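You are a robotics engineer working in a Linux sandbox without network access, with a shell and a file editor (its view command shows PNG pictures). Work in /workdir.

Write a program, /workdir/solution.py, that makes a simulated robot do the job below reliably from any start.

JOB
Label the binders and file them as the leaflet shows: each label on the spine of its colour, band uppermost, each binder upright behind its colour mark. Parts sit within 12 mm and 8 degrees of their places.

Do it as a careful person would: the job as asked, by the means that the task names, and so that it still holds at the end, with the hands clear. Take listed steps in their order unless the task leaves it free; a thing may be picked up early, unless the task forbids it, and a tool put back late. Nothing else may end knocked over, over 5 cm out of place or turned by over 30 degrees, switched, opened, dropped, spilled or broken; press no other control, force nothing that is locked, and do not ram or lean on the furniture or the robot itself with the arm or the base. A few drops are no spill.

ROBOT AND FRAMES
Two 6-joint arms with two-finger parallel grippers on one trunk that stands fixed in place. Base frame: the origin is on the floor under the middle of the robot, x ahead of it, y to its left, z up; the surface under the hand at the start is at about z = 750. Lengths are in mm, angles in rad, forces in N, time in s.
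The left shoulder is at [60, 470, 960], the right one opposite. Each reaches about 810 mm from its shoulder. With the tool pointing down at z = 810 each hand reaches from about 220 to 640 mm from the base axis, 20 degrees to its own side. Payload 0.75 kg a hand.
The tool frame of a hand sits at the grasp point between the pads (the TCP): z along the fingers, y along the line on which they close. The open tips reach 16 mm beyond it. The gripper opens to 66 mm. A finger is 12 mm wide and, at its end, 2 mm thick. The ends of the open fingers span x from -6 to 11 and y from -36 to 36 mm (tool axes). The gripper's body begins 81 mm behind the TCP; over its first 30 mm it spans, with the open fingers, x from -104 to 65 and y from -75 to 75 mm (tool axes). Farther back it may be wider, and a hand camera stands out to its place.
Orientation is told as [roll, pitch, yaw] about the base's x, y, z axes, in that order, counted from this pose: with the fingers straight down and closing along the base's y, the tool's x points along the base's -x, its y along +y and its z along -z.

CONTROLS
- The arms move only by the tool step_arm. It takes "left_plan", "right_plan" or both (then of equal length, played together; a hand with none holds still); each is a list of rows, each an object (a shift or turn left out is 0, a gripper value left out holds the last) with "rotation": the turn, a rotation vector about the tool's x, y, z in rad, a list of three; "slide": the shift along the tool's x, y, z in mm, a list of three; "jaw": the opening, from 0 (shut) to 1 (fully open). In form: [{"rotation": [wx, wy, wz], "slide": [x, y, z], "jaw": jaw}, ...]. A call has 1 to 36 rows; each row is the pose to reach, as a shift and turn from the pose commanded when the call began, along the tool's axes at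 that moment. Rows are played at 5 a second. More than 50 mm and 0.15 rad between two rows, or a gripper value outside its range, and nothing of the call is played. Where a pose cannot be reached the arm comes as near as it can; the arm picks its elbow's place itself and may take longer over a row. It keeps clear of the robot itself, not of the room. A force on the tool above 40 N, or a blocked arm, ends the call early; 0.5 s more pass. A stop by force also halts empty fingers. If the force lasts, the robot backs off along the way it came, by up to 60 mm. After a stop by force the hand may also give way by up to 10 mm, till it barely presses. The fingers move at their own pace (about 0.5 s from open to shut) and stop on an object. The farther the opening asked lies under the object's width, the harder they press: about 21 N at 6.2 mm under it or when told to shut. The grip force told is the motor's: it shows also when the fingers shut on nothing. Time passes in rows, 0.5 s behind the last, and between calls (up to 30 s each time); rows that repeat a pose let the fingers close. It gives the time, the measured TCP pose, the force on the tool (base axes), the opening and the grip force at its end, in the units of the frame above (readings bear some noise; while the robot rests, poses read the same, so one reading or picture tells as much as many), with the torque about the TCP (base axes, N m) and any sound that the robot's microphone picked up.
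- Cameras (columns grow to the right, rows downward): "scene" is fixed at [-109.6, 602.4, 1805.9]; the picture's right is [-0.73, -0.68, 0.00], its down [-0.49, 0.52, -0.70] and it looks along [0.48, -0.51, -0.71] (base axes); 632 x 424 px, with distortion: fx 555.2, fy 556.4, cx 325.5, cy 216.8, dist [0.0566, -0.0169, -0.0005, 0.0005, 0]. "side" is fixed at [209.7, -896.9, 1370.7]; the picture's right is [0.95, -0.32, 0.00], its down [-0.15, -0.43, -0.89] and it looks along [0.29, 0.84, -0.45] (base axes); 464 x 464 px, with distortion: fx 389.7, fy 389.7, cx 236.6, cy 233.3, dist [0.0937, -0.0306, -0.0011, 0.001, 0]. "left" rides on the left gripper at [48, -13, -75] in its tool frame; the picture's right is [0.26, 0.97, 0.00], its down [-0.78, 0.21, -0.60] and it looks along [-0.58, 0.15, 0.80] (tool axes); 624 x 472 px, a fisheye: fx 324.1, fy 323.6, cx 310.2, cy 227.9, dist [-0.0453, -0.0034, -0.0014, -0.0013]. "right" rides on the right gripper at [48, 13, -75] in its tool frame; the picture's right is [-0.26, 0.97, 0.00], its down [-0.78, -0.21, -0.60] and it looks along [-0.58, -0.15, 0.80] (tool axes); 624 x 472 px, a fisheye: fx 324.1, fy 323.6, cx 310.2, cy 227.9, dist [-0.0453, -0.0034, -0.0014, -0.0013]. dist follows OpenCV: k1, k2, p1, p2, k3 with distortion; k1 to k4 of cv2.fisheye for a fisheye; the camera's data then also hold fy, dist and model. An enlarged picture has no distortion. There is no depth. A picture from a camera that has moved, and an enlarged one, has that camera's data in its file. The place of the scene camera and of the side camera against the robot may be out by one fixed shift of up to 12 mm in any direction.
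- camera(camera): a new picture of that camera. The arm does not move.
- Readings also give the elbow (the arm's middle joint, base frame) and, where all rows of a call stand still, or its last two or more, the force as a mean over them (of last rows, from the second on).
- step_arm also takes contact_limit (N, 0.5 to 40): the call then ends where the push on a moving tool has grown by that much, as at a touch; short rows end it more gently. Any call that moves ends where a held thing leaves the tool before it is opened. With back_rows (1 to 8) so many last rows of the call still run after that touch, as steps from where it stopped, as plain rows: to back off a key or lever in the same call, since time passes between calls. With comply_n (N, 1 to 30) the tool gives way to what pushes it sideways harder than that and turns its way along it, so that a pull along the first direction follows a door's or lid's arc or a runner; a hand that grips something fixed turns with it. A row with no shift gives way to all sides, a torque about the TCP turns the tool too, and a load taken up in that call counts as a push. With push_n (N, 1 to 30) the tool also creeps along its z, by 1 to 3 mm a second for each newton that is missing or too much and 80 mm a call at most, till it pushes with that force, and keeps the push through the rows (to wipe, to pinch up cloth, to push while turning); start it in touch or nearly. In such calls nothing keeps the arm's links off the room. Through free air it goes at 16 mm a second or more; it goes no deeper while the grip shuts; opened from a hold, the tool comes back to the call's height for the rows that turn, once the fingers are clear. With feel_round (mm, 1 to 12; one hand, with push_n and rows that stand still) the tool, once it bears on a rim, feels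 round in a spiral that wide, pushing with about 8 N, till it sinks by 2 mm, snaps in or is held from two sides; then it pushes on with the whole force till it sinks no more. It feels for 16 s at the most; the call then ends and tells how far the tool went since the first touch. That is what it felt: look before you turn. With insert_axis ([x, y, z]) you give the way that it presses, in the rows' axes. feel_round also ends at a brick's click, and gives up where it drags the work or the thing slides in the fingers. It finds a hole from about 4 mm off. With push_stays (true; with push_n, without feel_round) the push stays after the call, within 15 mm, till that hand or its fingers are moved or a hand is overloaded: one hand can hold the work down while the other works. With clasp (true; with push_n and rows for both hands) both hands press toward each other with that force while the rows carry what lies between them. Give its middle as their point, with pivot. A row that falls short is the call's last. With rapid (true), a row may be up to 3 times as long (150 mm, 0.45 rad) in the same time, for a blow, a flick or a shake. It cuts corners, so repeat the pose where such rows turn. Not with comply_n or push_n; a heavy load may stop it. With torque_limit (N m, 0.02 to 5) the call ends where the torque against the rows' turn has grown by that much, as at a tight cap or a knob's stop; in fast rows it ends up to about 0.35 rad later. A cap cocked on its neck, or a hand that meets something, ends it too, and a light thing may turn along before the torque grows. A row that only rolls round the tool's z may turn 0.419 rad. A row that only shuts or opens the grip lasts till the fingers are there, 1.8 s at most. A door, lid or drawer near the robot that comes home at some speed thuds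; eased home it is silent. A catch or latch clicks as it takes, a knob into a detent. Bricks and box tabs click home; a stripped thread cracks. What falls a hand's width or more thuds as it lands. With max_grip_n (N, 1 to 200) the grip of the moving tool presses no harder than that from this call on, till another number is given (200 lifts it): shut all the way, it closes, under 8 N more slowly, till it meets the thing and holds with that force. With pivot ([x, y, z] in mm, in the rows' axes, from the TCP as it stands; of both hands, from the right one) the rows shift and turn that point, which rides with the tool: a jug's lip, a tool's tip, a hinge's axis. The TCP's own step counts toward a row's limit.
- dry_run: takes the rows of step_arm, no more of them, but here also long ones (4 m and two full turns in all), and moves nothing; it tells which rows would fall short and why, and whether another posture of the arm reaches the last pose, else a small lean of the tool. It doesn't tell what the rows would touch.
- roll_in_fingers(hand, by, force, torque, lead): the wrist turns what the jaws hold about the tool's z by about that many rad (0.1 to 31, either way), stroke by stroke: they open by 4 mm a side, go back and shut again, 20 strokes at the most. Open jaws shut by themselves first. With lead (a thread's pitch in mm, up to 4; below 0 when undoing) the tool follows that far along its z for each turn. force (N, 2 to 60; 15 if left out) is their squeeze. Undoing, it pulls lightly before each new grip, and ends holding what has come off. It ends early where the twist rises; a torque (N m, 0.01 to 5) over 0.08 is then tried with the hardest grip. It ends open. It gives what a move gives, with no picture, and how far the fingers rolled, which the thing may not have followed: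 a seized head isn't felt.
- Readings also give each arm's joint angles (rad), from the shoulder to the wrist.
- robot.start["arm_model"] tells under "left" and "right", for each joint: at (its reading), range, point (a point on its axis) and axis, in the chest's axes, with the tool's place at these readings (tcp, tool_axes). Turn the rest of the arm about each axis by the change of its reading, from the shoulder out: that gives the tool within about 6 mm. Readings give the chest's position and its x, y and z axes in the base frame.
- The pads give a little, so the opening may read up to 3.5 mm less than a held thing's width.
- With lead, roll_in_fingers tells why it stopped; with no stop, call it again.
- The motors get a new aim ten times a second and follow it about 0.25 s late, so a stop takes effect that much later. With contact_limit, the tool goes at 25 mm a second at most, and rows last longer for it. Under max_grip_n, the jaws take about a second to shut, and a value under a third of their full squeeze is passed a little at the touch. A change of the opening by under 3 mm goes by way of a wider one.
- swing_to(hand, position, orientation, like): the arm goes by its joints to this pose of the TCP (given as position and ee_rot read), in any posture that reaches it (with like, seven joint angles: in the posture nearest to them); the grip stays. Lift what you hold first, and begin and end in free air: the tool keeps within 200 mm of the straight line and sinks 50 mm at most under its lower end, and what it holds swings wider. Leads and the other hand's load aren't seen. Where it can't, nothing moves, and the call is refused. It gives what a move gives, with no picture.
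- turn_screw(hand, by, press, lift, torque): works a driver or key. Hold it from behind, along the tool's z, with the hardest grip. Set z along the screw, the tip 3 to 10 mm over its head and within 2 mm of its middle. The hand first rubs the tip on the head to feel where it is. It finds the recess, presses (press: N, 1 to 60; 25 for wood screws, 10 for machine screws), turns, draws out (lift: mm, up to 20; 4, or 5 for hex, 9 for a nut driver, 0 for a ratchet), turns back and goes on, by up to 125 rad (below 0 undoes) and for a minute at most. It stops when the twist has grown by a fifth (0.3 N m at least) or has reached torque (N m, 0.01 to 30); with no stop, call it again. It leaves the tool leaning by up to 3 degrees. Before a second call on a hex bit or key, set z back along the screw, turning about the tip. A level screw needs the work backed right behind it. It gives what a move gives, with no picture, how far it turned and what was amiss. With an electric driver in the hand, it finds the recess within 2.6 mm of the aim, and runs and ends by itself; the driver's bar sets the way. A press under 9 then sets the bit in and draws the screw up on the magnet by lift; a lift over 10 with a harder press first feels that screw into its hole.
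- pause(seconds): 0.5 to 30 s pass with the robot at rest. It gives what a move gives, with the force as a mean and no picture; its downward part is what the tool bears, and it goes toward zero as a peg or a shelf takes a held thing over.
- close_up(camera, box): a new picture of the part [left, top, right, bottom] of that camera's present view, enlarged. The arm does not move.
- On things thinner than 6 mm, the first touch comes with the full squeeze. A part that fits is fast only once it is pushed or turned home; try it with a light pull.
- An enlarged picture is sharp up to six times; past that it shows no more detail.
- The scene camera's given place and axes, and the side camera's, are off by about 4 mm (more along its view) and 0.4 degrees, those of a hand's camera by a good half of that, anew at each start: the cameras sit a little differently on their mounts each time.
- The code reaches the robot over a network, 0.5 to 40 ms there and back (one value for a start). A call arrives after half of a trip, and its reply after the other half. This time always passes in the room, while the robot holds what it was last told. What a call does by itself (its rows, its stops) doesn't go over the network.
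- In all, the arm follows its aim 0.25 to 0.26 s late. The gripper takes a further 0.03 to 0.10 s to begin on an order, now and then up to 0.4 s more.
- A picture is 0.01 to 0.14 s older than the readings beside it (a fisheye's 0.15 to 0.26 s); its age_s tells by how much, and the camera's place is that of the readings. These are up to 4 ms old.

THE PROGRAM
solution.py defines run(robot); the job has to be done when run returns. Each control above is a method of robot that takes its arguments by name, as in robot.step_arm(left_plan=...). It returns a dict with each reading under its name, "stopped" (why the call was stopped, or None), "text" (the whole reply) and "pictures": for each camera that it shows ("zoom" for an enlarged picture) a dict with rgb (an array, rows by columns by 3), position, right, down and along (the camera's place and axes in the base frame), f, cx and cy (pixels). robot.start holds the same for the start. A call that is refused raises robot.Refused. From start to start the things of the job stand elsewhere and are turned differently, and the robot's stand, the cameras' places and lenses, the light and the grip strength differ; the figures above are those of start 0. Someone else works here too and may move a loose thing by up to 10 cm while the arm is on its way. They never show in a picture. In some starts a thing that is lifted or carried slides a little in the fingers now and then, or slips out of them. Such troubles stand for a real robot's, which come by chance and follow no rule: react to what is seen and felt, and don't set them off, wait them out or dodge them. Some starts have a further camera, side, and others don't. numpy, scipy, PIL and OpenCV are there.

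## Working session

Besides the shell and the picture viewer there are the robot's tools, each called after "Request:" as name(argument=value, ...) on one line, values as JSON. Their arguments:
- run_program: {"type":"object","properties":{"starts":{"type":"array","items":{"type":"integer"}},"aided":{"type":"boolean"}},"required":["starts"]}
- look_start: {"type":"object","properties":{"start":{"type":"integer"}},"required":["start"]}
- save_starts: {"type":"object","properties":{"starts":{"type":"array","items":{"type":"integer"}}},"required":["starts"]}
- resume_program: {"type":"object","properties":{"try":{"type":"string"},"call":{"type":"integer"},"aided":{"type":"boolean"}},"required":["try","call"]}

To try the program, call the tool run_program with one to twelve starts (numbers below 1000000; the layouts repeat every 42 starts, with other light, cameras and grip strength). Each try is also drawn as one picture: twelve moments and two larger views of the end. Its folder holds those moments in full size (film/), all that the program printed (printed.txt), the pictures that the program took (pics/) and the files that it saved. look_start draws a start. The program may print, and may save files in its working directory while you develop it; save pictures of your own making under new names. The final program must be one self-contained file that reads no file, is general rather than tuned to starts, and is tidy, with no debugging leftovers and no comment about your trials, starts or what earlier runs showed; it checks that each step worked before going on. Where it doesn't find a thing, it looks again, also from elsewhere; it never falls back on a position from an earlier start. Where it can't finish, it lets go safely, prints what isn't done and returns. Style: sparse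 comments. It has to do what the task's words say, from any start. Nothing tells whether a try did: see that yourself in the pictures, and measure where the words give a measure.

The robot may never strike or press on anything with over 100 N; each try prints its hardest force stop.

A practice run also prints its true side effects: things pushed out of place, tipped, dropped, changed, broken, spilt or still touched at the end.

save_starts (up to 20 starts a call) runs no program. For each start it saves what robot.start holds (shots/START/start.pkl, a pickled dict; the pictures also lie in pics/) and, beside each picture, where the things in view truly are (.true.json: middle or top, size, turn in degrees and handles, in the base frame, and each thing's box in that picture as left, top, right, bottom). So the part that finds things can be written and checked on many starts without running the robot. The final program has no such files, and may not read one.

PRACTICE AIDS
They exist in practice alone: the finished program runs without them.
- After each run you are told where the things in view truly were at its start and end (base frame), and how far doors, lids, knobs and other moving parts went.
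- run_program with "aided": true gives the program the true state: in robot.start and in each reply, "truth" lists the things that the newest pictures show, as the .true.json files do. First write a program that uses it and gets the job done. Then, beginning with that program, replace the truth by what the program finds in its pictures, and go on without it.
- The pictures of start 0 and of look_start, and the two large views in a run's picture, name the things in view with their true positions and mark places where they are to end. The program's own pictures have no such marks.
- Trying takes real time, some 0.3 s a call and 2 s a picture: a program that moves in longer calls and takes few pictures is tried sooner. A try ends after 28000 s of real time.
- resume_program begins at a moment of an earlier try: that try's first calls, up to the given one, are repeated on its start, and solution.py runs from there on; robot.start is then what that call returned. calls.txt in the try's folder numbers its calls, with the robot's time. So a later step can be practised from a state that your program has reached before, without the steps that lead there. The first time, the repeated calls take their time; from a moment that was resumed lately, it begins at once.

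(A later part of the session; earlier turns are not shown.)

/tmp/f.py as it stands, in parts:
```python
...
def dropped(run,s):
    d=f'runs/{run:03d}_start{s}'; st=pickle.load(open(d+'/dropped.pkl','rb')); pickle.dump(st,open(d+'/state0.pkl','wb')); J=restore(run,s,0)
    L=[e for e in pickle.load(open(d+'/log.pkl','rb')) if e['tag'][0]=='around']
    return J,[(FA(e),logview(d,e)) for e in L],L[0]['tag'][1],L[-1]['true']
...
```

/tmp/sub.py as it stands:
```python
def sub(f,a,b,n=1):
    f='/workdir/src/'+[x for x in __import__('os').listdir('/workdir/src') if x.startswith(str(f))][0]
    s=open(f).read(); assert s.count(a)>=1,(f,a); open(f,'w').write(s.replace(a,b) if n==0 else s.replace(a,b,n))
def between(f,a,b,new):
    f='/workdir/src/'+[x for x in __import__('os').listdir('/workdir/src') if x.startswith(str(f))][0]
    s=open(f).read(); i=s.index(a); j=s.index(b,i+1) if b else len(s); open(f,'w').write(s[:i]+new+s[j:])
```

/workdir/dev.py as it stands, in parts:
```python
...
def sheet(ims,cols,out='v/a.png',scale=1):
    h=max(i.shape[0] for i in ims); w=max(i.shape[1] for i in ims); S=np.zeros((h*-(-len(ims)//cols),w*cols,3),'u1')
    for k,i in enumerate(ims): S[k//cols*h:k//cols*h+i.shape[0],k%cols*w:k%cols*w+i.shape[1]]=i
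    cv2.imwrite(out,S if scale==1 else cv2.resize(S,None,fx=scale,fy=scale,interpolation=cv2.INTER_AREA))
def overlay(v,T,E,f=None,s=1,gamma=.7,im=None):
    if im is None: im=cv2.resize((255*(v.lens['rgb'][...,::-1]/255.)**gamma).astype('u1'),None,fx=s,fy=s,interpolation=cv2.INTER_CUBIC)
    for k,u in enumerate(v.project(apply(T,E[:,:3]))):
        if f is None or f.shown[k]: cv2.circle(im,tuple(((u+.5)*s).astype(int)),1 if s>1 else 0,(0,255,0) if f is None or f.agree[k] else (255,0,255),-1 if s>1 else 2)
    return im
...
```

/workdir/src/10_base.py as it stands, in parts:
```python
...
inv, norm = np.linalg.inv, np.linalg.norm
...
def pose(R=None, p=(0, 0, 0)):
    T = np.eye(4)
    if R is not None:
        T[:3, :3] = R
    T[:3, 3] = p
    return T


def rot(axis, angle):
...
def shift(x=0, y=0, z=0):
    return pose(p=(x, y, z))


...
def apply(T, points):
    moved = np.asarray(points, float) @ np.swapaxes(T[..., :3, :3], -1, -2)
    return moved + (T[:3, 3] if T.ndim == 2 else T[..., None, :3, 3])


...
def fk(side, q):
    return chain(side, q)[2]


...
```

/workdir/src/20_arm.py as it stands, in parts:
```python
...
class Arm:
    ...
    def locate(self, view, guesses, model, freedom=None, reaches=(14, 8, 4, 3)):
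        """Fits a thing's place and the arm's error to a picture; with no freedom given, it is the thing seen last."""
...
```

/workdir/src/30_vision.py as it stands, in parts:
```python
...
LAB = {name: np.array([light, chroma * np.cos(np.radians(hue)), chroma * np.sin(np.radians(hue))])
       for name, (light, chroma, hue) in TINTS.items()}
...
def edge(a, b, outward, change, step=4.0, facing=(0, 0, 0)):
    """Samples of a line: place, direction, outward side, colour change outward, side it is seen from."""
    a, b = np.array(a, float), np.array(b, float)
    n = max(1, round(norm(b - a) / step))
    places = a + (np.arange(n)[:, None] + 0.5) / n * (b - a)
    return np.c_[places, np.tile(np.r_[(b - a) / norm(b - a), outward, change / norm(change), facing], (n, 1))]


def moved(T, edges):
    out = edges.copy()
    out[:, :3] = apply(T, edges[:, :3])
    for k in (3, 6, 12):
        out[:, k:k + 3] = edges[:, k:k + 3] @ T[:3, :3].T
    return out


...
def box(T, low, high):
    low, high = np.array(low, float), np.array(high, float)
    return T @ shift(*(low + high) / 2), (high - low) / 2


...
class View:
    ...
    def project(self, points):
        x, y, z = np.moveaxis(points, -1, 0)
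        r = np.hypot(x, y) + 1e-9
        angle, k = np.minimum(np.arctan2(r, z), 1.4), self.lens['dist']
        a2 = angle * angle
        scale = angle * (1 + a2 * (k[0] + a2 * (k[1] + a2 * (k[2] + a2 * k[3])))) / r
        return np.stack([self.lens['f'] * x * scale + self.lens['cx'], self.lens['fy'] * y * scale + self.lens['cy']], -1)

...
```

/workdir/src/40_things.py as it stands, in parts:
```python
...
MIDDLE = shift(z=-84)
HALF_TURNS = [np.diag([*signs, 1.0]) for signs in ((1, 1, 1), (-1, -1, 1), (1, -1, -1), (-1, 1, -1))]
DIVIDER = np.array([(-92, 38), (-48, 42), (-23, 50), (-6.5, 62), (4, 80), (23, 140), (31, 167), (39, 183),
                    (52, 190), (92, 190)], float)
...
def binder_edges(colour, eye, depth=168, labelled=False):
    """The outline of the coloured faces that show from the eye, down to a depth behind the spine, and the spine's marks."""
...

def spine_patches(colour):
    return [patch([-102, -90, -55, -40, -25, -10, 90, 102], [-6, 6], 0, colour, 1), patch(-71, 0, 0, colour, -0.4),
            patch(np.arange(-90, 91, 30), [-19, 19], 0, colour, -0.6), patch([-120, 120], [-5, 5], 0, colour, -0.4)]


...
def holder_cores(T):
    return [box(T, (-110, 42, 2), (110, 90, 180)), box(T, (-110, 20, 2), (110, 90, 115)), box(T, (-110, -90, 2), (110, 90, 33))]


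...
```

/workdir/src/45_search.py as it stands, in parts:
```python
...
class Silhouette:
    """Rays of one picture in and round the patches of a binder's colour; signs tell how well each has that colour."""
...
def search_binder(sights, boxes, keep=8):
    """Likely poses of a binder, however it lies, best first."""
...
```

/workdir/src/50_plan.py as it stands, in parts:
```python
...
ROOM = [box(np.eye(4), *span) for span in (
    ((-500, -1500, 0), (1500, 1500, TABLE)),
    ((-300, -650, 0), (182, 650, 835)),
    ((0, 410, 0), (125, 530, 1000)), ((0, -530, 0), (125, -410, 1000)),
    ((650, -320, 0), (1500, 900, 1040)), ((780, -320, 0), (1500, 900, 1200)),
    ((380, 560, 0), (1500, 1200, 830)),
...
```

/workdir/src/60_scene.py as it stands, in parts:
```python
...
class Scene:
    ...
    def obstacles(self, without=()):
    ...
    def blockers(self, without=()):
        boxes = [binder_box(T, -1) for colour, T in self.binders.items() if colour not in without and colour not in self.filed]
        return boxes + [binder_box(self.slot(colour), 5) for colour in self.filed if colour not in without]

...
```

```bash
cd /workdir; cat src/80_steps.py src/90_dbg.py exp_drop.py; cat dev.py; cat plan_dev.py
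```

```text
# -------------------------------------------------------------------- steps

class Job(Planner):

    def survey(self):
        for arm in self.arms.values():
            arm.anchor()
            self.calibrate(arm)
        self.find_block()
        self.align(self.right)
        self.find_holder()
        self.look_at_holder([self.right.pose])
        self.near_side = 1 if apply(inv(self.holder), SHOULDER['right'])[0] > 0 else -1
        self.look_at_block(self.left)
        self.align(self.left)
        self.find_binders(LEAFLET_MARKS)
        places = np.array(list(self.binders.values()))
        self.sorter = flat(*places[:, :2, 3].mean(0), TABLE, np.median([yaw_of(T) for T in places]))

    def home_in(self, arm, goal, see, jaw=None, abreast=True, within=1.0):
        """Looks and corrects until the hand stands where goal() wants it; abreast puts the camera in the grip's plane."""
        aside = shift(y=-arm.mount[1, 3] * abreast)
        for _ in range(4):
            self.go(arm, goal() @ aside, jaw)
            if not see(arm.view(top=True)):
                return False
            far, angle = apart(arm.pose, goal() @ aside)
            DBG('  home', round(far, 1), round(np.degrees(angle), 1))
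            if far < 12 and angle < 0.06:
                arm.settle(goal(), within)
                return True
        return False

    def shut(self, arm, low, high, back, name, force=200):
        """Closes the fingers; unless they meet something of the right width, it lets go again."""
        wide = arm.opening
        if arm.jaw(0, max_grip_n=force) > high:
            arm.jaw(0, 5)
        if not low <= arm.opening <= high:
            show(arm, 'missed')
            arm.jaw(wide, 2)
            arm.slide(back, step=15)
            raise Lost(name)

    def drag_holder(self, target):
        arm = self.right
        room, _, G = self.drag_choice(target)
        DBG('drag', room, self.holder[:2, 3], target[:2, 3], np.degrees(yaw_of(inv(self.holder) @ target)).round())
        if room <= 0:
            raise Trouble('the holder cannot be moved')
        if not self.home_in(arm, lambda: backed(self.holder @ G, 55), self.holder_unmoved, 24, False, 2):
            raise Lost('holder')
        arm.creep(self.holder @ G)
        self.shut(arm, 1, 6, backed(arm.pose, 55), 'holder')
        try:
            arm.slide(target @ G, step=8)
        finally:
            show(arm, 'dragged', target @ G)
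            self.holder = level(arm.pose @ inv(G), TABLE)
            self.seen_by.pop('holder')
            arm.release(24)
            arm.slide(backed(arm.pose, 55), step=15)
        if not self.look_at_holder():
            raise Lost('holder')
        tell('binder holder')

    def place_holder(self, colours):
        """Draws the holder nearer for the slots that are out of reach, and puts it back once those are filled."""
        if self.home is not None and apart(self.holder, self.home)[0] > 35:
            target = shift(*(self.holder - self.home)[:3, 3] * 20 / apart(self.holder, self.home)[0]) @ self.home
            if all(self.filing_choice(c, target)[0] > (0.5, 0.15)[len(self.filed) >= 4] for c in colours[:2]) and self.drag_choice(target)[0] > 0:
                self.drag_holder(target)
        if self.filing_choice(colours[0], self.holder)[0] <= (0.3, 0.1)[len(self.filed) >= 4]:
            room, _, target = self.pull_choice(colours[:3])
            if room > 0:
                home = self.holder if self.home is None else self.home
                self.drag_holder(target)
                self.home = home

    def grip_binder(self, arm, colour, G, approach, opening):
        if not self.home_in(arm, lambda: approach(self.binders[colour] @ G), lambda view: self.see_standing(arm, view, colour),
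                            opening, within=1.5):
            raise Lost(colour)
        binder = self.binders[colour]
        arm.creep(binder @ G, stage=32)
        show(arm, 'at binder', binder @ G)
        self.shut(arm, 18, 25, approach(binder @ G), colour)
        off = G @ inv(arm.pose) @ self.binders.pop(colour)
        arm.load, arm.colour = inv(G) @ pose(rot(1, rotvec(off)[1]), off[:3, 3] * (1, 0, 1)), colour

    def set_down(self, arm, place):
        self.go(arm, lifted(place, 35) @ inv(arm.load))
        arm.settle(lifted(place, 12) @ inv(arm.load), 1.5)
        arm.slide(lifted(place, -2) @ inv(arm.load), step=5)
        show(arm, 'down', place @ inv(arm.load))
        colour = arm.colour
        self.binders[colour], self.seen_by[colour] = place, arm
        arm.release(24, 44)
        arm.slide(backed(arm.pose, 60), step=20)
        if not (self.see_binder(arm, arm.view(), colour) if spine_up(place) else self.look_at_upright(arm, colour)):
            raise Lost(colour)
        tell(colour + ' spine label', colour + ' binder')

    def bring(self, colour):
        """Carries a binder by its spine to where both hands can work on it."""
        room, _, station = self.station_choice(colour)
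        DBG('station', room, station[:2, 3], np.degrees(yaw_of(station)).round())
        if room < -0.4:
            raise Trouble(f'there is no room to work on the {colour} binder')
        arm, G, way = self.spine_choice(colour, station)[2:]
        planned = self.binders[colour]
        self.grip_binder(arm, colour, G, lambda T: lifted(T, 45), 36)
        arm.slide(*[shift(*(T - planned)[:3, 3]) @ arm.pose for T in way], step=20)
        self.set_down(arm, station)

    def take_label(self, colour):
        arm, G = self.label_choice(colour, self.binders[colour])[2:]

        def grip(height):
            return lifted(self.block @ label_place(self.labels[colour]) @ G, height)

        if not self.home_in(arm, lambda: grip(30), lambda view: self.see_block(arm, view), 30, False, 2):
            raise Lost('block')
        arm.settle(grip(0), 0.8, step=10)
        show(arm, 'at label', grip(0))
        self.shut(arm, 14, 20, grip(30), 'block', 8)
        arm.label, arm.colour = inv(arm.pose) @ self.block @ label_place(self.labels.pop(colour)), colour
        arm.slide(lifted(arm.pose, 45), step=8)

    def lay_label(self, colour, arm):
        def goal(height):
            return lifted(self.binders[colour] @ shift(LABEL_ON_SPINE) @ inv(arm.label), height)

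        if not self.home_in(arm, lambda: goal(35), lambda view: self.see_binder(arm, view, colour), within=2):
            raise Lost(colour)
        height = 7 + (arm.pose @ arm.label)[2, 3] - (arm.pose @ inv(TIP))[2, 3]
        arm.settle(goal(height), 1.5, 2, step=8)
        show(arm, 'over spine', goal(height))
        arm.release(30)
        self.laid.add(colour)
        arm.slide(lifted(arm.pose, 40), step=15, jaw=50)

    def press_label(self, colour):
        arm, G = self.right, self.press_choice(colour, self.binders[colour])[2]

        def label():
            return self.binders[colour] @ shift(LABEL_ON_SPINE)

        self.go(arm, lifted(label() @ G, 60), jaw=50)
        view = arm.view()
        if not self.see_binder(arm, view, colour):
            raise Lost(colour)
        place = label() @ self.label_offset(arm, view, colour)
        arm.jaw(0, max_grip_n=200)
        for x in (0, -22, 22):
            spot = place @ shift(x) @ G
            arm.settle(lifted(spot, 8), 2)
            arm.slide(lifted(spot, -9), step=4)
            arm.send([arm.aim] * 3)
            show(arm, 'pressed', spot)
            arm.slide(lifted(spot, 8), step=10)
        arm.slide(lifted(place @ G, 60), step=20)
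        arm.jaw(50)
        view = arm.view()
        if not self.see_binder(arm, view, colour):
            raise Lost(colour)
        self.label_offset(arm, view, colour)
        self.stuck.add(colour); tell(colour + ' spine label', colour + ' binder')

    def stand_upright(self, colour):
        """Tips a binder up, or takes it by its top, and stands it where it can be taken for filing."""
        arm, binder = self.right, self.binders[colour]
        if spine_up(binder):
            G = self.tipping_choice(colour, binder)[2]
        else:
            G = best_of((self.top_room(colour, binder, G), abs(G[2, 3] + 84) / 200 + 0.1 * abs(G[2, 2]), G) for G in FILING_GRIPS)[2]
        room, _, place = self.upright_choice(colour, G)
        DBG('stand', room, (place @ TOP_EDGE)[:3, 3], np.degrees(yaw_of(place @ TOP_EDGE)).round())
        self.grip_binder(arm, colour, G, lambda T: backed(T, 60), 40)
        if spine_up(binder):
            binder = arm.pose @ arm.load
            arm.slide(*[tipped(binder, a) @ inv(arm.load) for a in TIPPING[1:]], step=20)
        arm.slide(lifted(arm.pose, 35), step=15)
        self.set_down(arm, place)

    def enter(self, way):
        """Takes the held binder into its slot, and lowers it behind the lip as far as it goes."""
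        arm = self.right
        arm.creep(*way[1:-3])
        arm.settle(way[-4], 2, 2, step=12)
        show(arm, 'entering', way[-4])
        arm.creep(way[-3], stage=32, came=way[:-4])
        for goal in way[-2:]:
            arm.slide(goal, step=10)
            if apart(arm.pose, goal)[0] > 8:
                break
        show(arm, 'down', way[-1])

    def file(self, colour):
        arm = self.right
        room, _, G, entry = self.filing_choice(colour, self.holder)
        DBG('filing', room, G[2, 3] + 84, np.degrees(np.arcsin(-G[2, 2])).round(), entry)
        if room <= 0:
            raise Trouble(f'the {colour} slot is out of reach')
        if self.top_room(colour, self.binders[colour], G) <= 0.1:
            return self.stand_upright(colour)
        self.grip_binder(arm, colour, G, lambda T: backed(T, 60), 40)
        arm.slide(lifted(arm.pose, 40), step=15)

        def way():
            return [T @ inv(arm.load) for T in entry_poses(self.holder, self.marks[colour], entry)]

        for attempt in range(3):
            if not self.look_past_binder(lambda: way()[0]):
                raise Lost('holder')
            if self.home_in(arm, lambda: way()[0], self.glimpse_holder, abreast=False):
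                tell(colour + ' binder', 'binder holder')
                try:
                    self.enter([shift(*self.holder[:3, 1] * (0, 4, -4)[attempt]) @ T for T in way()])
                    break
                except Blocked:
                    DBG('!! blocked entry')
        else:
            raise Lost('holder')
        self.filed.add(colour)
        arm.release(27)
        arm.slide(backed(arm.pose, 45), step=15)
        view = arm.view()
        self.glimpse_holder(view)
        self.see_filed(view, colour); tell(colour + ' binder', 'binder holder', colour + ' spine label')

    def step(self, colour, later):
        """Does the next thing that this binder needs."""
        binder = self.binders.get(colour)
        holding = [arm for arm in self.arms.values() if arm.label is not None]
        if binder is None:
            self.find_binder(colour)
        elif holding:
            self.lay_label(colour, holding[0])
        elif not spine_up(binder):
            self.place_holder([colour, *later])
            self.file(colour)
        elif in_sorter(binder) or self.badly_placed(colour):
            self.place_holder([colour, *later])
            self.bring(colour)
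        elif colour in self.labels:
            self.take_label(colour)
        elif colour not in self.laid:
            raise Trouble(f'the {colour} label is lost')
        elif colour not in self.stuck:
            self.press_label(colour)
        else:
            self.stand_upright(colour)

    def let_go(self, arm):
        """Stands a held binder on the table."""
        arm.view(top=True)
        for place in islice(self.free_places(arm), 0, 30, 10):
            try:
                return self.set_down(arm, place)
            except Trouble:
                if arm.load is None:
                    return

    def recover(self, trouble):
        for arm in self.arms.values():
            if arm.load is not None:
                self.let_go(arm)
        if isinstance(trouble, Slip) and trouble.thing == 'binder':
            self.last_seen[trouble.colour] = trouble.place
        elif isinstance(trouble, Lost):
            if trouble.name == 'holder':
                self.look_at_holder() or self.find_holder()
            elif trouble.name == 'block':
                self.look_at_block(self.right)
            else:
                self.last_seen[trouble.name] = self.binders.pop(trouble.name)

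    def work(self):
        self.survey()
        order = sorted(LEAFLET_MARKS, key=lambda colour: self.marks[colour] * self.near_side)
        for colour in order:
            DBG('=====', colour)
            troubles = 0
            for _ in range(24):
                if colour in self.filed or troubles > 3:
                    break
                try:
                    self.step(colour, [c for c in order if c != colour and c not in self.filed])
                except Trouble as trouble:
                    troubles += 1
                    note(self, trouble)
                    try:
                        self.recover(trouble)
                    except Trouble as more:
                        note(self, more)
        for arm in self.arms.values():
            self.rest(arm)


import pickle, time
np.set_printoptions(precision=1, suppress=True, linewidth=170)
def truth(r): return {t['name']:t for t in r.get('truth',[])}
def show(A,tag='',goal=None):
    r,h=A.reply,A.side
    extra=[l for l in r['text'].split('\n') if not l.startswith(('t:','left_','right_','chest','left joints','right joints','stopped'))]
    e='' if goal is None else f"e {A.pose[:3,3]-goal[:3,3]} {np.degrees(apart(A.pose,goal)[1]):.1f}"
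    DBG(tag,h[0],r['t'],A.pose[:3,3],e,'F',A.force,'o',A.opening,r[h+'_finger_force'],(r['stopped'] or '')[:90],extra or '')
OUT=open('dbg.txt','w') if __name__!='__main__' and 'workdir' not in __import__('os').getcwd()[-8:] else None; LOG=[]; TRUE={}; VERBOSE=True
def DBG(*a,view=None,fit=None,arm=None,name=None):
    extra=''
    if view is not None:
        LOG.append(dict(tag=a,pic={k:v for k,v in view.lens.items() if k!='rgb'},n=getattr(view,'n',None),side=arm.side,q=arm.q,error=arm.error.copy(),doubt=arm.doubt.copy(),opening=arm.opening,mount=arm.mount,load=arm.load,place=fit.place,x=fit.x,edges=fit.edges.astype('f4'),shown=fit.shown,agree=fit.agree,true=dict(TRUE),name=name))
        t=TRUE.get(name)
        if t: extra=f"| err {fit.place[:2,3]-t['centre'][:2]} {np.degrees(wrap(yaw_of(fit.place)-np.radians(t['yaw']+(0 if 'holder' in name else 90)))):.1f}"
        extra+=f" #{view.n}"
    print(*a,extra,file=OUT,flush=True)
class Spy:
    def __init__(s,robot): s.r=robot; s.start=robot.start; s.Refused=robot.Refused; s.n=0; s.drop=None; TRUE.update(truth(robot.start))
    def __getattr__(s,k):
        def call(**kw):
            s.n+=1
            if k=='step_arm' and s.drop and s.drop(kw):
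                side=[p for p in kw if p.endswith('_plan')][0]; rows=kw[side]; cut=int(s.at*(len(rows)-1)); s.drop=None
                rows=[dict(r) for r in rows[:cut+2]]
                for r in rows[cut:]: r['jaw']=0.55
                s.r.step_arm(**{side:rows}); s.n+=1
                r=s.r.step_arm(**{side:[{'jaw':0}]*3}); r['stopped']='the held thing left the tool'; DBG('DROPPED',s.n); return r
            r=getattr(s.r,k)(**kw)
            if k=='camera':
                TRUE.update(truth(r))
                for p in r['pictures'].values(): p['n']=s.n
            return r
        return call
View.n=property(lambda v:v.lens.get('n'))
def tell(*names):
    DBG('   true',*[(n,TRUE[n]['centre'],TRUE[n]['yaw'],TRUE[n]['tilt']) for n in names if n in TRUE])
def dump(): pickle.dump(LOG,open('log.pkl','wb'))
def snapshot(S,name):
    import copy
    st={k:v for k,v in S.__dict__.items() if k not in('robot','arms','left','right','seen_by') and not callable(v)}
    st['arms']={k:{a:b for a,b in A.__dict__.items() if a not in('robot','reply')} for k,A in S.arms.items()}
    st['seen_by']={k:A.side for k,A in S.seen_by.items()}; st['n']=S.robot.n
    pickle.dump(st,open(name,'wb'))
def note(S,e):
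    import traceback
    where='>'.join(f.name for f in traceback.extract_tb(e.__traceback__)[1:])
    DBG('!!!!!',e,where,'call',S.robot.n); print('!',S.robot.n,e,where[5:60])
    for A in S.arms.values(): show(A,'   at')
    snapshot(S,f'state{S.robot.n}.pkl')
def plan_drop(S,phase,at):
    import inspect
    def when(kw):
        names=[f.function for f in inspect.stack()]
        held=any(A.colour for A in S.arms.values())
        return held and 'go' in names and {0:'bring',1:'stand_upright',2:'look_past_binder',3:'lay_label',4:'home_in'}[phase] in names and (phase!=4 or 'file' in names)
    S.robot.drop,S.robot.at=when,at
class Done(Exception): pass
def run(robot):
    S=Job(Spy(robot)); key=tuple(int(v) for v in robot.start['left_position'][:2])
    phase,at=PLANS[key]; plan_drop(S,phase,at)
    def recover(t):
        if not isinstance(t,Slip): raise Done
        arm=[A for A in S.arms.values() if A.opening<5 and apart(A.pose,t.place)[0]<200][0]
        arm.anchor(); arm.slide(lifted(arm.pose,50),jaw=66); snapshot(S,'dropped.pkl'); DBG('LIFTED',S.robot.n); print('call',S.robot.n)
        c=apply(t.place,(0,0,-84*(t.thing=='binder'))); S.last_seen[t.colour]=t.place
        S.binders['ghost']=None; del S.binders['ghost']
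        pts=np.array([(c[0]+x,c[1]+y,z) for x in (-150,0,150) for y in (-170,-60,60,170) for z in (760,880)]); tried=[]
        ob=S.obstacles; S.obstacles=lambda without=(): ob(without)+[box(shift(c[0],c[1]),(-170,-170,0),(170,170,760))]
        for k in range(3):
            tried.append(viewpoint(arm,pts,S.obstacles(),380,tried,k,(0,0,0))); S.go(arm,tried[-1]); v=arm.view()
            class F: place=t.place; x=np.zeros(15); edges=np.zeros((1,15)); shown=agree=np.zeros(1,bool)
            DBG('around',t.colour,view=v,fit=F,arm=arm)
        tell(t.colour+' binder',t.colour+' spine label'); raise Done
    S.recover=recover
    try: S.work()
    except Done: pass
    except Exception as e:
        import traceback; DBG(traceback.format_exc()); print('FAILED',repr(e),[f.name for f in traceback.extract_tb(e.__traceback__)][1:])
    finally: dump()
PLANS={(270, 105): (0, 0.3), (361, 211): (0, 0.6), (341, 90): (0, 0.85), (316, 159): (0, 0.1), (355, 679): (1, 0.5), (320, 149): (2, 0.5), (410, 305): (2, 0.9), (332, 119): (4, 0.9), (334, 114): (3, 0.5), (270, 104): (0, 0.45)}
import json,glob,os,sys
for _f in sorted(glob.glob('/workdir/src/[1-9][05]_*.py')): exec(compile(open(_f).read(),_f,'exec'))
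def project0(p,P):
    d=np.atleast_2d(P)-p['position']; x,y,z=d@p['right'],d@p['down'],d@p['along']
    if p.get('model')=='fisheye':
        r=np.hypot(x,y)+1e-9; t=np.arctan2(r,z); k=p['dist']; g=t*(1+k[0]*t**2+k[1]*t**4+k[2]*t**6+k[3]*t**8)/r; u,v=x*g,y*g
    else:
        u,v=x/z,y/z
        if 'dist' in p:
            k=p['dist']; r2=u*u+v*v; g=1+k[0]*r2+k[1]*r2**2+k[4]*r2**3
            u,v=u*g+2*k[2]*u*v+k[3]*(r2+2*u*u),v*g+k[2]*(r2+2*v*v)+2*k[3]*u*v
    return np.c_[p['f']*u+p['cx'],p.get('fy',p['f'])*v+p['cy']]
def load(f):
    f=f[:-4] if f.endswith('.png') else f
    p=json.load(open(f+'.json'))
    p={k:(np.array(v) if isinstance(v,list) else v) for k,v in p.items()}
    p['rgb']=cv2.imread(f+'.png')[...,::-1].copy(); return p
def rectify(p,T,xr,yr,s,grid=10,gamma=1):
    A,B=np.meshgrid(np.arange(xr[0],xr[1],1/s),np.arange(yr[1],yr[0],-1/s))
    P=np.c_[A.ravel(),B.ravel(),0*A.ravel()]@T[:3,:3].T+T[:3,3]
    u=project0(p,P).astype('f4').reshape(*A.shape,2)
    im=cv2.remap(p['rgb'],u[...,0],u[...,1],cv2.INTER_CUBIC)[...,::-1]
    im=(255*(im/255.)**gamma).astype('u1').copy()
    if grid:
      for x in range(int(np.ceil(xr[0]/grid)*grid),xr[1],grid):
        c=int(round((x-xr[0])*s)); im[::6,c]=(255,255,0); cv2.putText(im,str(x),(c+1,im.shape[0]-4),0,.33,(255,255,255),1)
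      for y in range(int(np.ceil(yr[0]/grid)*grid),yr[1],grid):
        c=min(int(round((yr[1]-y)*s)),im.shape[0]-1); im[c,::6]=(255,255,0); cv2.putText(im,str(y),(1,c-1),0,.33,(255,255,255),1)
    return im
def truths(s):
    T={}
    for f in glob.glob(f'/workdir/shots/{s}/pics/*.true.json'):
        for t in json.load(open(f))['things']: T[t['name']]=t
    return T
def sheet(ims,cols,out='v/a.png',scale=1):
    h=max(i.shape[0] for i in ims); w=max(i.shape[1] for i in ims); S=np.zeros((h*-(-len(ims)//cols),w*cols,3),'u1')
    for k,i in enumerate(ims): S[k//cols*h:k//cols*h+i.shape[0],k%cols*w:k%cols*w+i.shape[1]]=i
    cv2.imwrite(out,S if scale==1 else cv2.resize(S,None,fx=scale,fy=scale,interpolation=cv2.INTER_AREA))
def overlay(v,T,E,f=None,s=1,gamma=.7,im=None):
    if im is None: im=cv2.resize((255*(v.lens['rgb'][...,::-1]/255.)**gamma).astype('u1'),None,fx=s,fy=s,interpolation=cv2.INTER_CUBIC)
    for k,u in enumerate(v.project(apply(T,E[:,:3]))):
        if f is None or f.shown[k]: cv2.circle(im,tuple(((u+.5)*s).astype(int)),1 if s>1 else 0,(0,255,0) if f is None or f.agree[k] else (255,0,255),-1 if s>1 else 2)
    return im
def logview(d,e):
    p=dict(e['pic']); p['rgb']=cv2.imread(picfile(d,e['n']))[...,::-1].copy()
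    v=View(p); v.cover_fingers(e['mount'],e['opening']); return v
def trueplace(t,n):
    if 'holder' in n: return flat(*t['centre'][:2],750,np.radians(t['yaw']))
    return flat(*t['centre'][:2],BLOCK_TOP if 'block' in n else t['foot_top_z'][1],np.radians(t['yaw']+90))

def picfile(d,n):
    calls=[int(l.split()[0]) for l in open(d+'/calls.txt') if l.split()[-1:]==['camera']]
    fs=[f for f in sorted(glob.glob(d+'/pics/*.png'),key=lambda f:int(os.path.basename(f).split('_')[0])) if '/000_' not in f]
    return fs[calls.index(n)]
def fitview(d,e,s=1):
    v=logview(d,e)
    class F: shown=e['shown']; agree=e['agree']
    x=e['x'] if len(e['x'])==15 else np.zeros(15)
    T=shift(*(e['error']+x[:9])[6:])@fk(e['side'],e['q']+(e['error']+x[:9])[:6])
    im=overlay(v,inv(T@e['mount'])@e['place'],e['edges'],F,s)
    cv2.putText(im,f"{d.split('start')[1]} #{e['n']} "+' '.join(str(t) for t in e['tag'][:5]),(5,15),0,.5,(255,255,255),1); return im
def fits(*specs,cols=2,scale=1):
    """specs: (run, start, call numbers or negative log indices)"""
    ims=[]
    for r,s,*ns in specs:
        d=glob.glob(f'/workdir/runs/{r:03d}_start{s}*')[0] if not os.path.exists(f'/workdir/runs/{r:03d}_start{s}') else f'/workdir/runs/{r:03d}_start{s}'
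        L=pickle.load(open(d+'/log.pkl','rb'))
        for n in ns:
            es=[L[n]] if n<0 else [e for e in L if e['n']==n][:1]
            ims+= [fitview(d,e) for e in es] or [cv2.imread(picfile(d,n))]
    sheet(ims,cols,scale=scale)
class FA(Arm):
    def __init__(s,e):
        s.side=e['side']; s.q=e['q']; s.error=e['error']; s.doubt=e['doubt']; s.mount=e['mount']; s.opening=e['opening']; s.load=e['load']; s.label=None
exec(open('/workdir/dev.py').read())
import time
class R: 
    def __init__(s,n): s.start=pickle.load(open(f'/workdir/shots/{n}/start.pkl','rb'))
def truejob(s):
    T=truths(s); J=Job(R(s)); J.holder=trueplace(T['binder holder'],'holder')
    J.block=trueplace(T['label block'],'block') if 'label block' in T else None
    for c in LEAFLET_MARKS:
        if c+' binder' in T: J.binders[c]=trueplace(T[c+' binder'],'b')
        if c+' spine label' in T and J.block is not None: J.labels[c]=int(round(apply(inv(J.block),T[c+' spine label']['centre'])[1]/36.3+2.5))
    return J
np.set_printoptions(precision=2)
def prep(s,k=0):
    J=truejob(s); J.near_side = 1 if apply(inv(J.holder), SHOULDER['right'])[0] > 0 else -1
    order=sorted(LEAFLET_MARKS, key=lambda c: J.marks[c]*J.near_side); c=order[k]; J.filed=set(order[:k]); J.left.q=J.left.ik(REST['left'])
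    f=J.filing_choice(c,J.holder)
    if f[0]<.3: J.holder=J.pull_choice(order[k:k+3])[2]
    st=J.station_choice(c); J.binders[c]=st[2]
    G=J.tipping_choice(c,st[2])[2]; u=J.upright_choice(c,G)
    G2,entry=J.filing_choice(c,J.holder)[2:]; A=J.right; A.load=inv(G2); A.opening=21.4; A.colour=c; J.binders.pop(c); A.q=A.ik(lifted(u[2]@G2,40))
    near=entry_poses(J.holder,J.marks[c],entry)[0]@G2
    v=viewpoint_with_load(A,near,moved(J.holder, holder_edges()[::3]), J.holder_blockers(J.holder),J.obstacles(),[],0)
    return J,A,near,v,st,G,u

def restore(run,s,n):
    st=pickle.load(open(f'/workdir/runs/{run:03d}_start{s}/state{n}.pkl','rb')); J=Job(R(s%40))
    for k,v in st.items():
        if k=='arms':
            for side,d in v.items(): J.arms[side].__dict__.update(d)
        elif k=='seen_by': J.seen_by={a:J.arms[b] for a,b in v.items()}
        elif k!='n': setattr(J,k,v)
    return J
```

```bash
cd /workdir; ls runs | tr '\n' ' '; echo; grep -l -i "left the tool\|slipped\|slid " runs/*/printed.txt runs/*/dbg.txt runs/*/calls.txt 2>/dev/null | head -30; ls runs/030_start33; cat /tmp/f.py; cat /tmp/h.py; nproc
```

```text
002_start1 004_start1 005_start1 006_start1 007_start1 008_start22 009_start1 010_start28 011_start28 012_start28 013_start28 014_start28 015_start28 016_start28 017_start28 018_start2 018_start28 018_start37 018_start7 019_start28 020_start34 021_start13 021_start2 021_start34 021_start8 022_start2 022_start34 023_start16 023_start20 023_start7 024_start16 024_start20 024_start7 025_start1 025_start10 025_start2 025_start20 025_start25 025_start3 025_start5 025_start7 026_start1 026_start10 026_start2 026_start20 026_start25 026_start3 026_start5 026_start7 027_start1 028_start1 029_start11 029_start14 029_start16 029_start22 029_start24 029_start27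 029_start28 029_start29 029_start33 029_start6 030_start11 030_start14 030_start27 030_start28 030_start29 030_start33 030_start6 
runs/024_start16/printed.txt
runs/029_start11/printed.txt
runs/029_start14/printed.txt
runs/029_start16/printed.txt
runs/029_start22/printed.txt
runs/029_start27/printed.txt
runs/029_start28/printed.txt
runs/029_start29/printed.txt
runs/029_start33/printed.txt
runs/029_start6/printed.txt
runs/030_start11/printed.txt
runs/030_start14/printed.txt
runs/030_start27/printed.txt
runs/030_start28/printed.txt
runs/030_start29/printed.txt
runs/030_start33/printed.txt
runs/025_start5/dbg.txt
runs/029_start11/dbg.txt
runs/029_start14/dbg.txt
runs/029_start16/dbg.txt
runs/029_start22/dbg.txt
runs/029_start27/dbg.txt
runs/029_start28/dbg.txt
runs/029_start29/dbg.txt
runs/029_start33/dbg.txt
runs/029_start6/dbg.txt
runs/030_start11/dbg.txt
runs/030_start14/dbg.txt
runs/030_start27/dbg.txt
runs/030_start28/dbg.txt
calls.txt
dbg.txt
dropped.pkl
film
film.png
log.pkl
pics
printed.txt
solution.py
state0.pkl
state48.pkl
exec(open('/workdir/plan_dev.py').read())
def DBG(*a,**k): print(*a)
def dropped(run,s):
    d=f'runs/{run:03d}_start{s}'; st=pickle.load(open(d+'/dropped.pkl','rb')); pickle.dump(st,open(d+'/state0.pkl','wb')); J=restore(run,s,0)
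    L=[e for e in pickle.load(open(d+'/log.pkl','rb')) if e['tag'][0]=='around']
    return J,[(FA(e),logview(d,e)) for e in L],L[0]['tag'][1],L[-1]['true']
if __name__=='__main__':
  ims=[]
  for s in (14,27,28,33):
    J,V,c,tr=dropped(30,s); S=[]
    for A,v in V[:2]:
        t=time.time(); S.append(Silhouette(v,A.camera,c,J.blockers()+holder_cores(J.holder),[box(J.block,(-60,-120,-3),(36,120,3))]))
        F=search_binder(S,J.obstacles()[1:]); T=F[0]
        print(s,apply(T,(0,0,-84)),T[2,:3],tr[c+' binder']['centre'],f'{time.time()-t:.1f}s',apply(T,(39,0,0)),tr[c+' spine label']['centre'])
        E=np.vstack([edge(a,b,X,X,3) for a in BINDER_CORNERS for b in BINDER_CORNERS if (a!=b).sum()==1 and tuple(a)<tuple(b)]+[spine_marks(c,False)])
        ims.append(overlay(v,inv(A.camera)@T,E))
  sheet(ims,4,scale=.6)
exec(open('/workdir/plan_dev.py').read())
def DBG(*a,**k): global LAST; LAST=a
for s in range(40):
  out=[]
  for k in (0,5):
    try:
        J,A,near,v,st,G,u=prep(s,k); t=time.time(); q0=A.q
        w=route(A,A.ik(v),J.obstacles()); A.q=A.ik(v); w2=route(A,A.ik(near),J.obstacles())
        out.append(f"st {st[0]:.1f} up {u[0]:.1f} see {LAST[2]}>{LAST[3]} dq {np.abs(LAST[5]).max():.0f} way {len(w)},{len(w2)} L {np.abs(np.diff(np.vstack([q0,w]),axis=0)).max(1).sum():.1f} {time.time()-t:.1f}s")
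    except Trouble as e: out.append(str(e))
  print(s,' | '.join(out))
2
```

```bash
cd /workdir; cat runs/024_start16/printed.txt | head -8; grep -n "=====\|!!!" runs/024_start16/dbg.txt | head; tail -12 runs/024_start16/dbg.txt | cut -c1-220; echo; grep -n "=====\|!!!" runs/025_start5/dbg.txt; grep -B8 -A4 "slipped" runs/025_start5/dbg.txt | cut -c1-200 | head -40; cat shots/33/pics/000_scene.true.json | head -c 1500
```

```text
Traceback (most recent call last):
  File "solution.py", line 1346, in run
    S.stand_upright(c); S.file(c)
                        ~~~~~~^^^
19:===== red station 0.7026367150272788 [250. -60.] -95.0 
77:===== blue station 0.6953728220191843 [250. -60.] -95.0 
132:===== yellow station 0.6928196332353592 [250. -60.] -95.0 
tipped r 391.9 [263.3  18.3 993. ]  F [ -4.4 -11.   -4.5] o 21.6 25.5   
   true ('yellow spine label', [269.0, 82.0, 974.0], 175.0, 48) ('yellow binder', [263.0, 46.0, 889.0], 175.0, 42) 
over station r 398.6 [ 273.9 -117.3  968. ]  F [-1.5 -7.4 -2.8] o 21.6 25.1   
   true ('yellow binder', [310.0, -151.0, 872.0], -131.0, 1) ('yellow spine label', [248.0, -94.0, 911.0], -131.0, 90) 
down r 401.1 [ 273.5 -116.   957.4] e [0.3 1.2 1.7] 0.3 F [-0.6 -0.2  7. ] o 21.6 25.0   
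upright yellow 4 219 0.88 0 [ 309.  -151.2]  #341
   true ('yellow spine label', [247.0, -95.0, 900.0], -131.0, 90) ('yellow binder', [310.0, -151.0, 861.0], -131.0, 0) 
filing 1.0 -3.700000000000003 0.0 [(-98, 95), (-80, 50)] 
upright yellow 4 117 0.99 0 [ 309.3 -150.9]  #344
  home 2.2 0.6 
   true ('yellow binder', [310.0, -151.0, 861.0], -131.0, 0) 
at top r 413.3 [ 311.1 -154.3  964. ] e [-1.  -1.   0.7] 0.1 F [0.2 1.8 2.8] o 39.6 0.0   

21:===== red 
{"time_s": 0.0, "things": [{"name": "binder holder", "centre": [602.0, -410.0, 845.0], "size": [225.0, 184.0, 190.0], "yaw": -121.0, "tilt": 0, "foot_top_z": [750.0, 940.0], "box": [119, 115, 226, 228]}, {"name": "red binder", "centre": [487.0, 256.0, 842.0], "size": [22.0, 168.0, 222.0], "yaw": -101.0, "tilt": 90, "foot_top_z": [758.0, 926.0], "box": [317, 273, 442, 382]}, {"name": "red spine label", "centre": [503.0, 42.0, 810.0], "size": [18.0, 66.0, 0.0], "yaw": -126.0, "tilt": 0, "foot_top_z": [810.0, 811.0], "box": [290, 267, 317, 274]}, {"name": "blue binder", "centre": [513.0, 386.0, 842.0], "size": [22.0, 168.0, 222.0], "yaw": -101.0, "tilt": 90, "foot_top_z": [758.0, 926.0], "box": [348, 331, 492, 436]}, {"name": "blue spine label", "centre": [439.0, -46.0, 810.0], "size": [18.0, 66.0, 0.0], "yaw": -126.0, "tilt": 0, "foot_top_z": [810.0, 811.0], "box": [295, 233, 325, 240]}, {"name": "yellow binder", "centre": [470.0, 170.0, 842.0], "size": [22.0, 168.0, 222.0], "yaw": -101.0, "tilt": 90, "foot_top_z": [758.0, 926.0], "box": [299, 241, 416, 342]}, {"name": "yellow spine label", "centre": [524.0, 71.0, 810.0], "size": [18.0, 66.0, 0.0], "yaw": -126.0, "tilt": 0, "foot_top_z": [810.0, 811.0], "box": [289, 280, 299, 287]}, {"name": "green binder", "centre": [504.0, 343.0, 842.0], "size": [22.0, 168.0, 222.0],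 "yaw": -101.0, "tilt": 90, "foot_top_z": [758.0, 926.0], "box": [337, 310, 474, 426]}, {"name": "green spine label", "centre": [418.0, -75.0, 810.0], "size": [18
```

View /workdir/runs/030_start33/film.png

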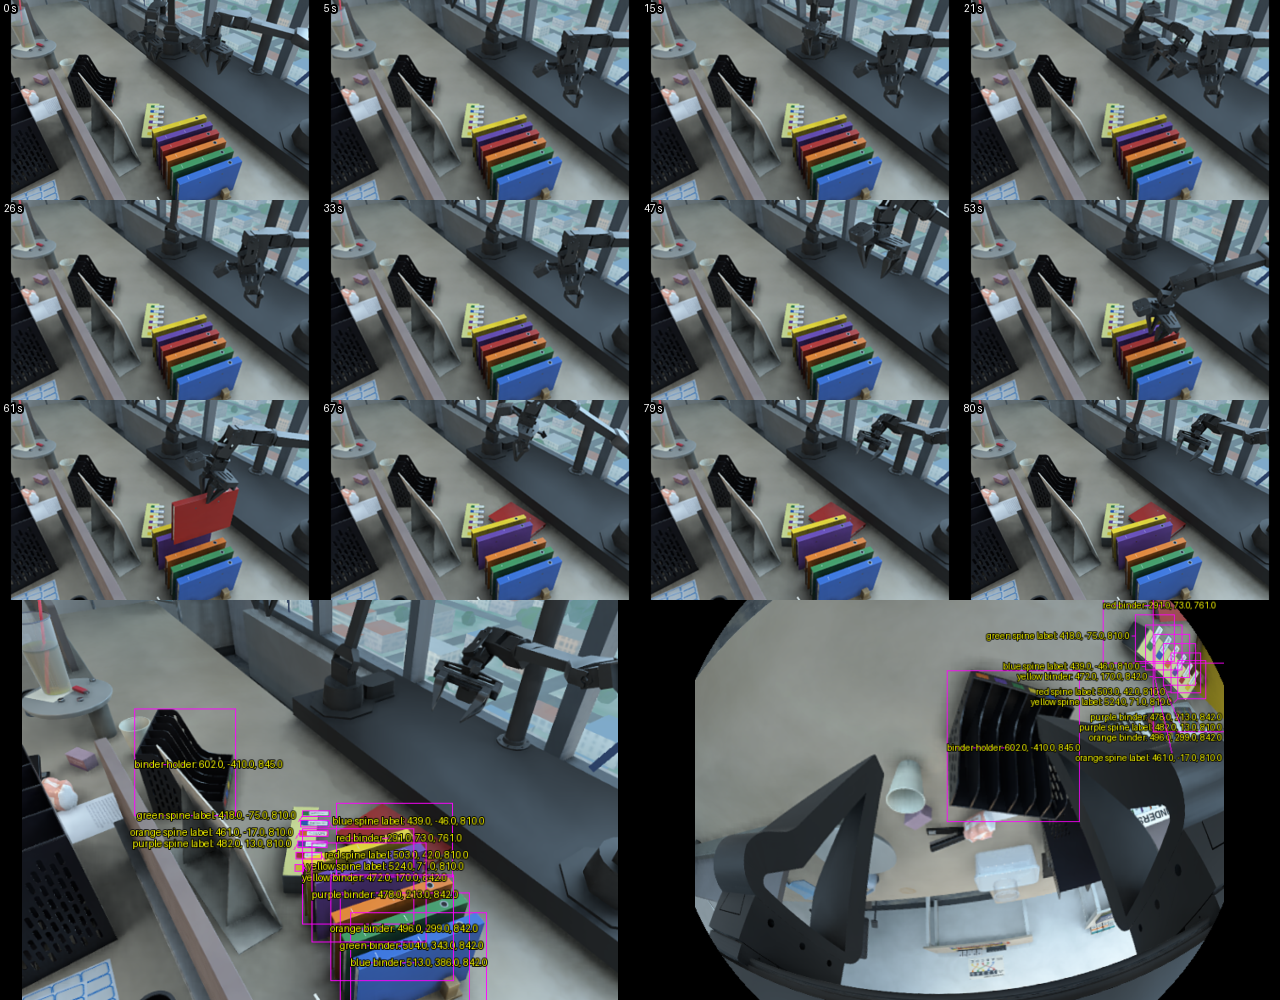

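```bash
cd /workdir; grep -n "left the tool" runs/025_start5/dbg.txt | cut -c1-250; tail -22 runs/025_start5/dbg.txt | cut -c1-160 | head -12; tail -3 runs/025_start5/calls.txt; tail -3 runs/024_start16/calls.txt; tail -2 runs/024_start16/printed.txt | cut -c1-300; python3 -c "
import cv2,glob,numpy as np
ims=[cv2.imread(sorted(glob.glob(d+'/film/*'))[k]) for d in ('runs/024_start16','runs/025_start5') for k in (-1,)]
print(sorted(glob.glob('runs/024_start16/film/*')))
a=[cv2.imread(d+'/film.png')[600:,:640] for d in ('runs/024_start16','runs/025_start5')]
cv2.imwrite('v/a.png',np.hstack(a))"
```

```text
27:lifted l 57.6 [ 482.4  213.8 1034.3]  F [ 0.5 -1.1  3. ] o 0.0 24.3 stopped in row 9 (left hand): the held thing left the tool; the commanded pose is now the   
binder orange 21 191 0.85 32 64 0 | err [-1.9  3. ] 0.9 #35
===== red 
station 0.7189281553593558 [280. -60.] -95.0 
binder red 4 96 0.96 0 25 0 | err [-2.5  2.3] 0.6 #39
  home 4.0 0.4 
at binder l 54.3 [498.5 215.3 920.8] e [ 1.  -0.   2.1] 0.4 F [ 1.  -0.2  2.8] o 36.0 0.2   
shut l 55.5 [497.8 215.6 920.7] e [0.3 0.3 2. ] 0.2 F [-4.8  2.5 -0.1] o 21.4 31.5   
lifted l 57.6 [ 482.4  213.8 1034.3]  F [ 0.5 -1.1  3. ] o 0.0 24.3 stopped in row 9 (left hand): the held thing left the tool; the commanded pose is now the   
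Traceback (most recent call last):
  File "solution.py", line 1443, in run
    S.take_binder(c,st); S.set_down(S.left,c,st); S.see_binder(S.left,S.left.view(),c)
                         ~~~~~~~~~~^^^^^^^^^^^^^
44 55.5 s step_arm
45 57.6 s step_arm
46 68.1 s pause
350 416.8 s pause
351 416.8 s camera
352 418.9 s step_arm
    raise Trouble(f'the {arm.side} arm was stopped: {arm.reply["stopped"]}')
<run_path>.Trouble: the right arm was stopped: stopped in row 8 (right hand): the held thing left the tool; the commanded pose is now the measured one
['runs/024_start16/film/00_0s.png', 'runs/024_start16/film/01_25s.png', 'runs/024_start16/film/02_50s.png', 'runs/024_start16/film/03_77s.png', 'runs/024_start16/film/04_100s.png', 'runs/024_start16/film/05_125s.png', 'runs/024_start16/film/06_151s.png', 'runs/024_start16/film/07_188s.png', 'runs/024_start16/film/08_234s.png', 'runs/024_start16/film/09_290s.png', 'runs/024_start16/film/10_342s.png', 'runs/024_start16/film/11_419s.png']
```

View /workdir/v/a.png

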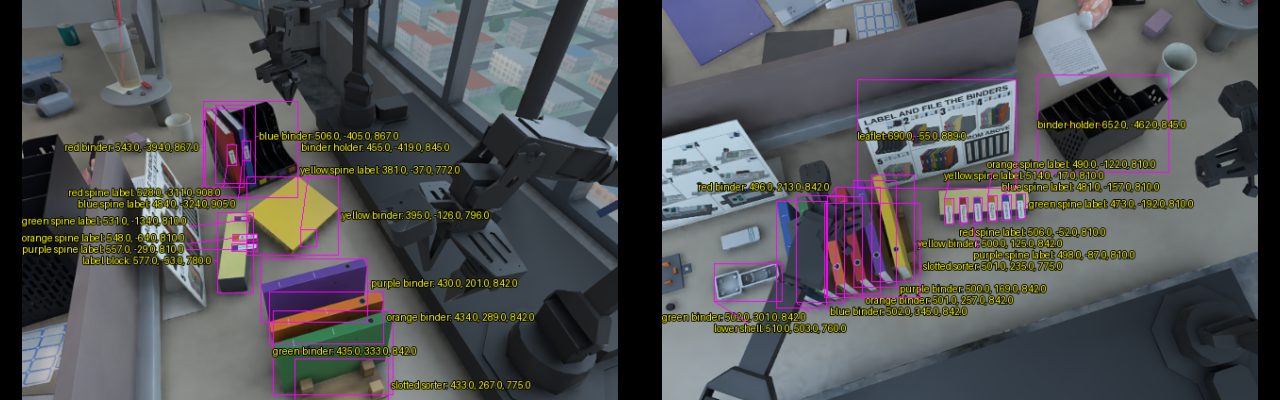

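```bash
cd /workdir; cp -r src src_v30; cat > /tmp/e.py <<'EOF'
exec(open('/tmp/sub.py').read())
sub(40,"""DIVIDER = ""","""TWINS = [MIDDLE @ S @ inv(MIDDLE) for S in HALF_TURNS]
SPINE, TOP, FORE, BOTTOM = range(4)
DEPTHS = (168, 222, 168, 222)
RIMS = [MIDDLE @ pose(rot(1, rim * np.pi / 2)) @ shift(z=DEPTHS[rim] / 2) for rim in range(4)]
DIVIDER = """)
sub(40,"""def spine_patches(""","""def whole_edges(colour, eye, labelled):
    \"\"\"A binder from any side: its outline, and the pages between its covers.\"\"\"
    parts = [binder_edges(colour, eye, labelled=labelled)]
    for rim, sunk in ((TOP, 4), (FORE, 8), (BOTTOM, 4)):
        _, y, z = apply(inv(RIMS[rim]), eye)
        half = DEPTHS[rim - 1] / 2 - 14
        if abs(y) * sunk < 13 * z:
            for side in (1, -1):
                deep = 0 if y * side > 8.8 else -sunk
                parts.append(moved(RIMS[rim], edge((-half, 8.8 * side, deep), (half, 8.8 * side, deep), -side * Y,
                                                   LAB['white'] - LAB[colour])))
    return np.vstack(parts)


def spine_patches(""")
EOF
python3 /tmp/e.py; cat > /tmp/g.py <<'EOF'
exec(open('/tmp/f.py').read().split('if __name__')[0])
ims=[]
for s in (14,27,28,33):
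    J,V,c,tr=dropped(30,s); S=[]
    A,v=V[0]
    S=[Silhouette(v,A.camera,c,J.blockers()+holder_cores(J.holder),[box(J.block,(-60,-120,-3),(36,120,3))])]
    F=search_binder(S,J.obstacles()[1:2]+J.obstacles()[len(ROOM):]); T=F[0]
    print(s,c,tr[c+' binder'],apply(T,(0,0,-84)))
    for A,v in V:
        out=[]
        fs=[A.locate(v,[T@W],lambda T,eye:(whole_edges(c,eye,c in J.laid),J.blockers()+holder_cores(J.holder)),(10,10,10,.08,.08,.08),(24,14,8,4,3)) for W in TWINS]
        for f in fs: out.append(f'{f.count}/{f.shown.sum()} m{f.merit:.0f}')
        f=max(fs,key=lambda f:f.merit); print('   ',out,apply(f.place,(0,0,-84)),f.place[2,:3])
        cam=A.fk(A.q,f.x[:9])@A.mount
        im=overlay(v,inv(cam)@f.place,f.edges,f); u=v.project(apply(inv(cam)@f.place,(0,0,-84))).astype(int)
        x,y=np.clip(u[0]-160,0,304),np.clip(u[1]-130,0,212); ims.append(im[y:y+260,x:x+320])
sheet(ims,3,scale=1.1)
EOF
python3 /tmp/g.py
```

```text
   search -150.0 -150.0 -150.0 -150.0 -150.0 -150.0 -150.0 -150.0
14 orange {'name': 'orange binder', 'centre': [307.0, 79.0, 802.0], 'size': [22.0, 168.0, 222.0], 'yaw': 134.0, 'tilt': 112, 'foot_top_z': [750.0, 854.0]} [306.4   77.64 801.27]
    ['256/310 m211', '256/310 m211', '238/239 m237', '238/239 m237'] [307.74  79.26 804.17] [-0.38  0.92 -0.  ]
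    ['130/133 m127', '129/133 m125', '134/160 m112', '137/180 m104'] [304.96  76.61 803.64] [-0.38 -0.93  0.  ]
    ['99/150 m65', '99/150 m65', '180/207 m157', '161/207 m125'] [306.64  76.82 801.14] [-0.38  0.93 -0.  ]
   search -144.0 -144.0 -144.0 -144.0 -144.0 -144.0 -143.0 -143.0
27 orange {'name': 'orange binder', 'centre': [245.0, -475.0, 803.0], 'size': [22.0, 168.0, 222.0], 'yaw': -1.0, 'tilt': 90, 'foot_top_z': [750.0, 857.0]} [ 237.18 -479.32  809.4 ]
    ['118/143 m97', '118/143 m97', '100/131 m76', '110/151 m80'] [ 238.92 -478.17  803.78] [ 0.   -0.85 -0.53]
    ['166/224 m123', '164/212 m127', '152/186 m124', '151/186 m122'] [ 239.31 -475.71  804.92] [ 0.01  0.84 -0.54]
    ['138/216 m88', '137/216 m87', '139/169 m114', '137/169 m111'] [ 240.41 -475.34  802.84] [0.   0.85 0.53]
   search -113.0 -113.0 -113.0 -113.0 -113.0 -113.0 -113.0 -113.0
28 orange {'name': 'orange binder', 'centre': [377.0, -813.0, 761.0], 'size': [22.0, 168.0, 222.0], 'yaw': 144.0, 'tilt': 90, 'foot_top_z': [750.0, 772.0]} [ 370.64 -815.12  766.41]
    ['167/170 m164', '167/170 m164', '179/205 m156', '162/173 m152'] [ 370.19 -819.83  761.32] [ 0.01 -1.    0.  ]
    ['83/83 m83', '83/83 m83', '65/65 m65', '65/65 m65'] [ 372.79 -816.03  765.36] [ 0.01 -1.   -0.  ]
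    ['10/10 m10', '9/10 m8', '10/16 m6', '10/16 m6'] [ 370.99 -814.24  765.87] [ 0.05 -1.   -0.01]
   search -130.0 -130.0 -130.0 -130.0 -130.0 -130.0 -130.0 -129.0
33 red {'name': 'red binder', 'centre': [291.0, 73.0, 761.0], 'size': [22.0, 168.0, 222.0], 'yaw': 108.0, 'tilt': 90, 'foot_top_z': [750.0, 772.0]} [290.02  70.56 763.42]
    ['187/187 m187', '187/187 m187', '191/191 m191', '191/191 m191'] [289.3   70.55 761.56] [ 0.01 -1.    0.01]
    ['269/269 m269', '269/269 m269', '269/269 m269', '269/269 m269'] [290.1   70.62 760.96] [ 0.  1. -0.]
    ['114/119 m109', '115/119 m111', '106/164 m68', '119/166 m85'] [289.27  70.56 759.01] [0.02 1.   0.03]
```

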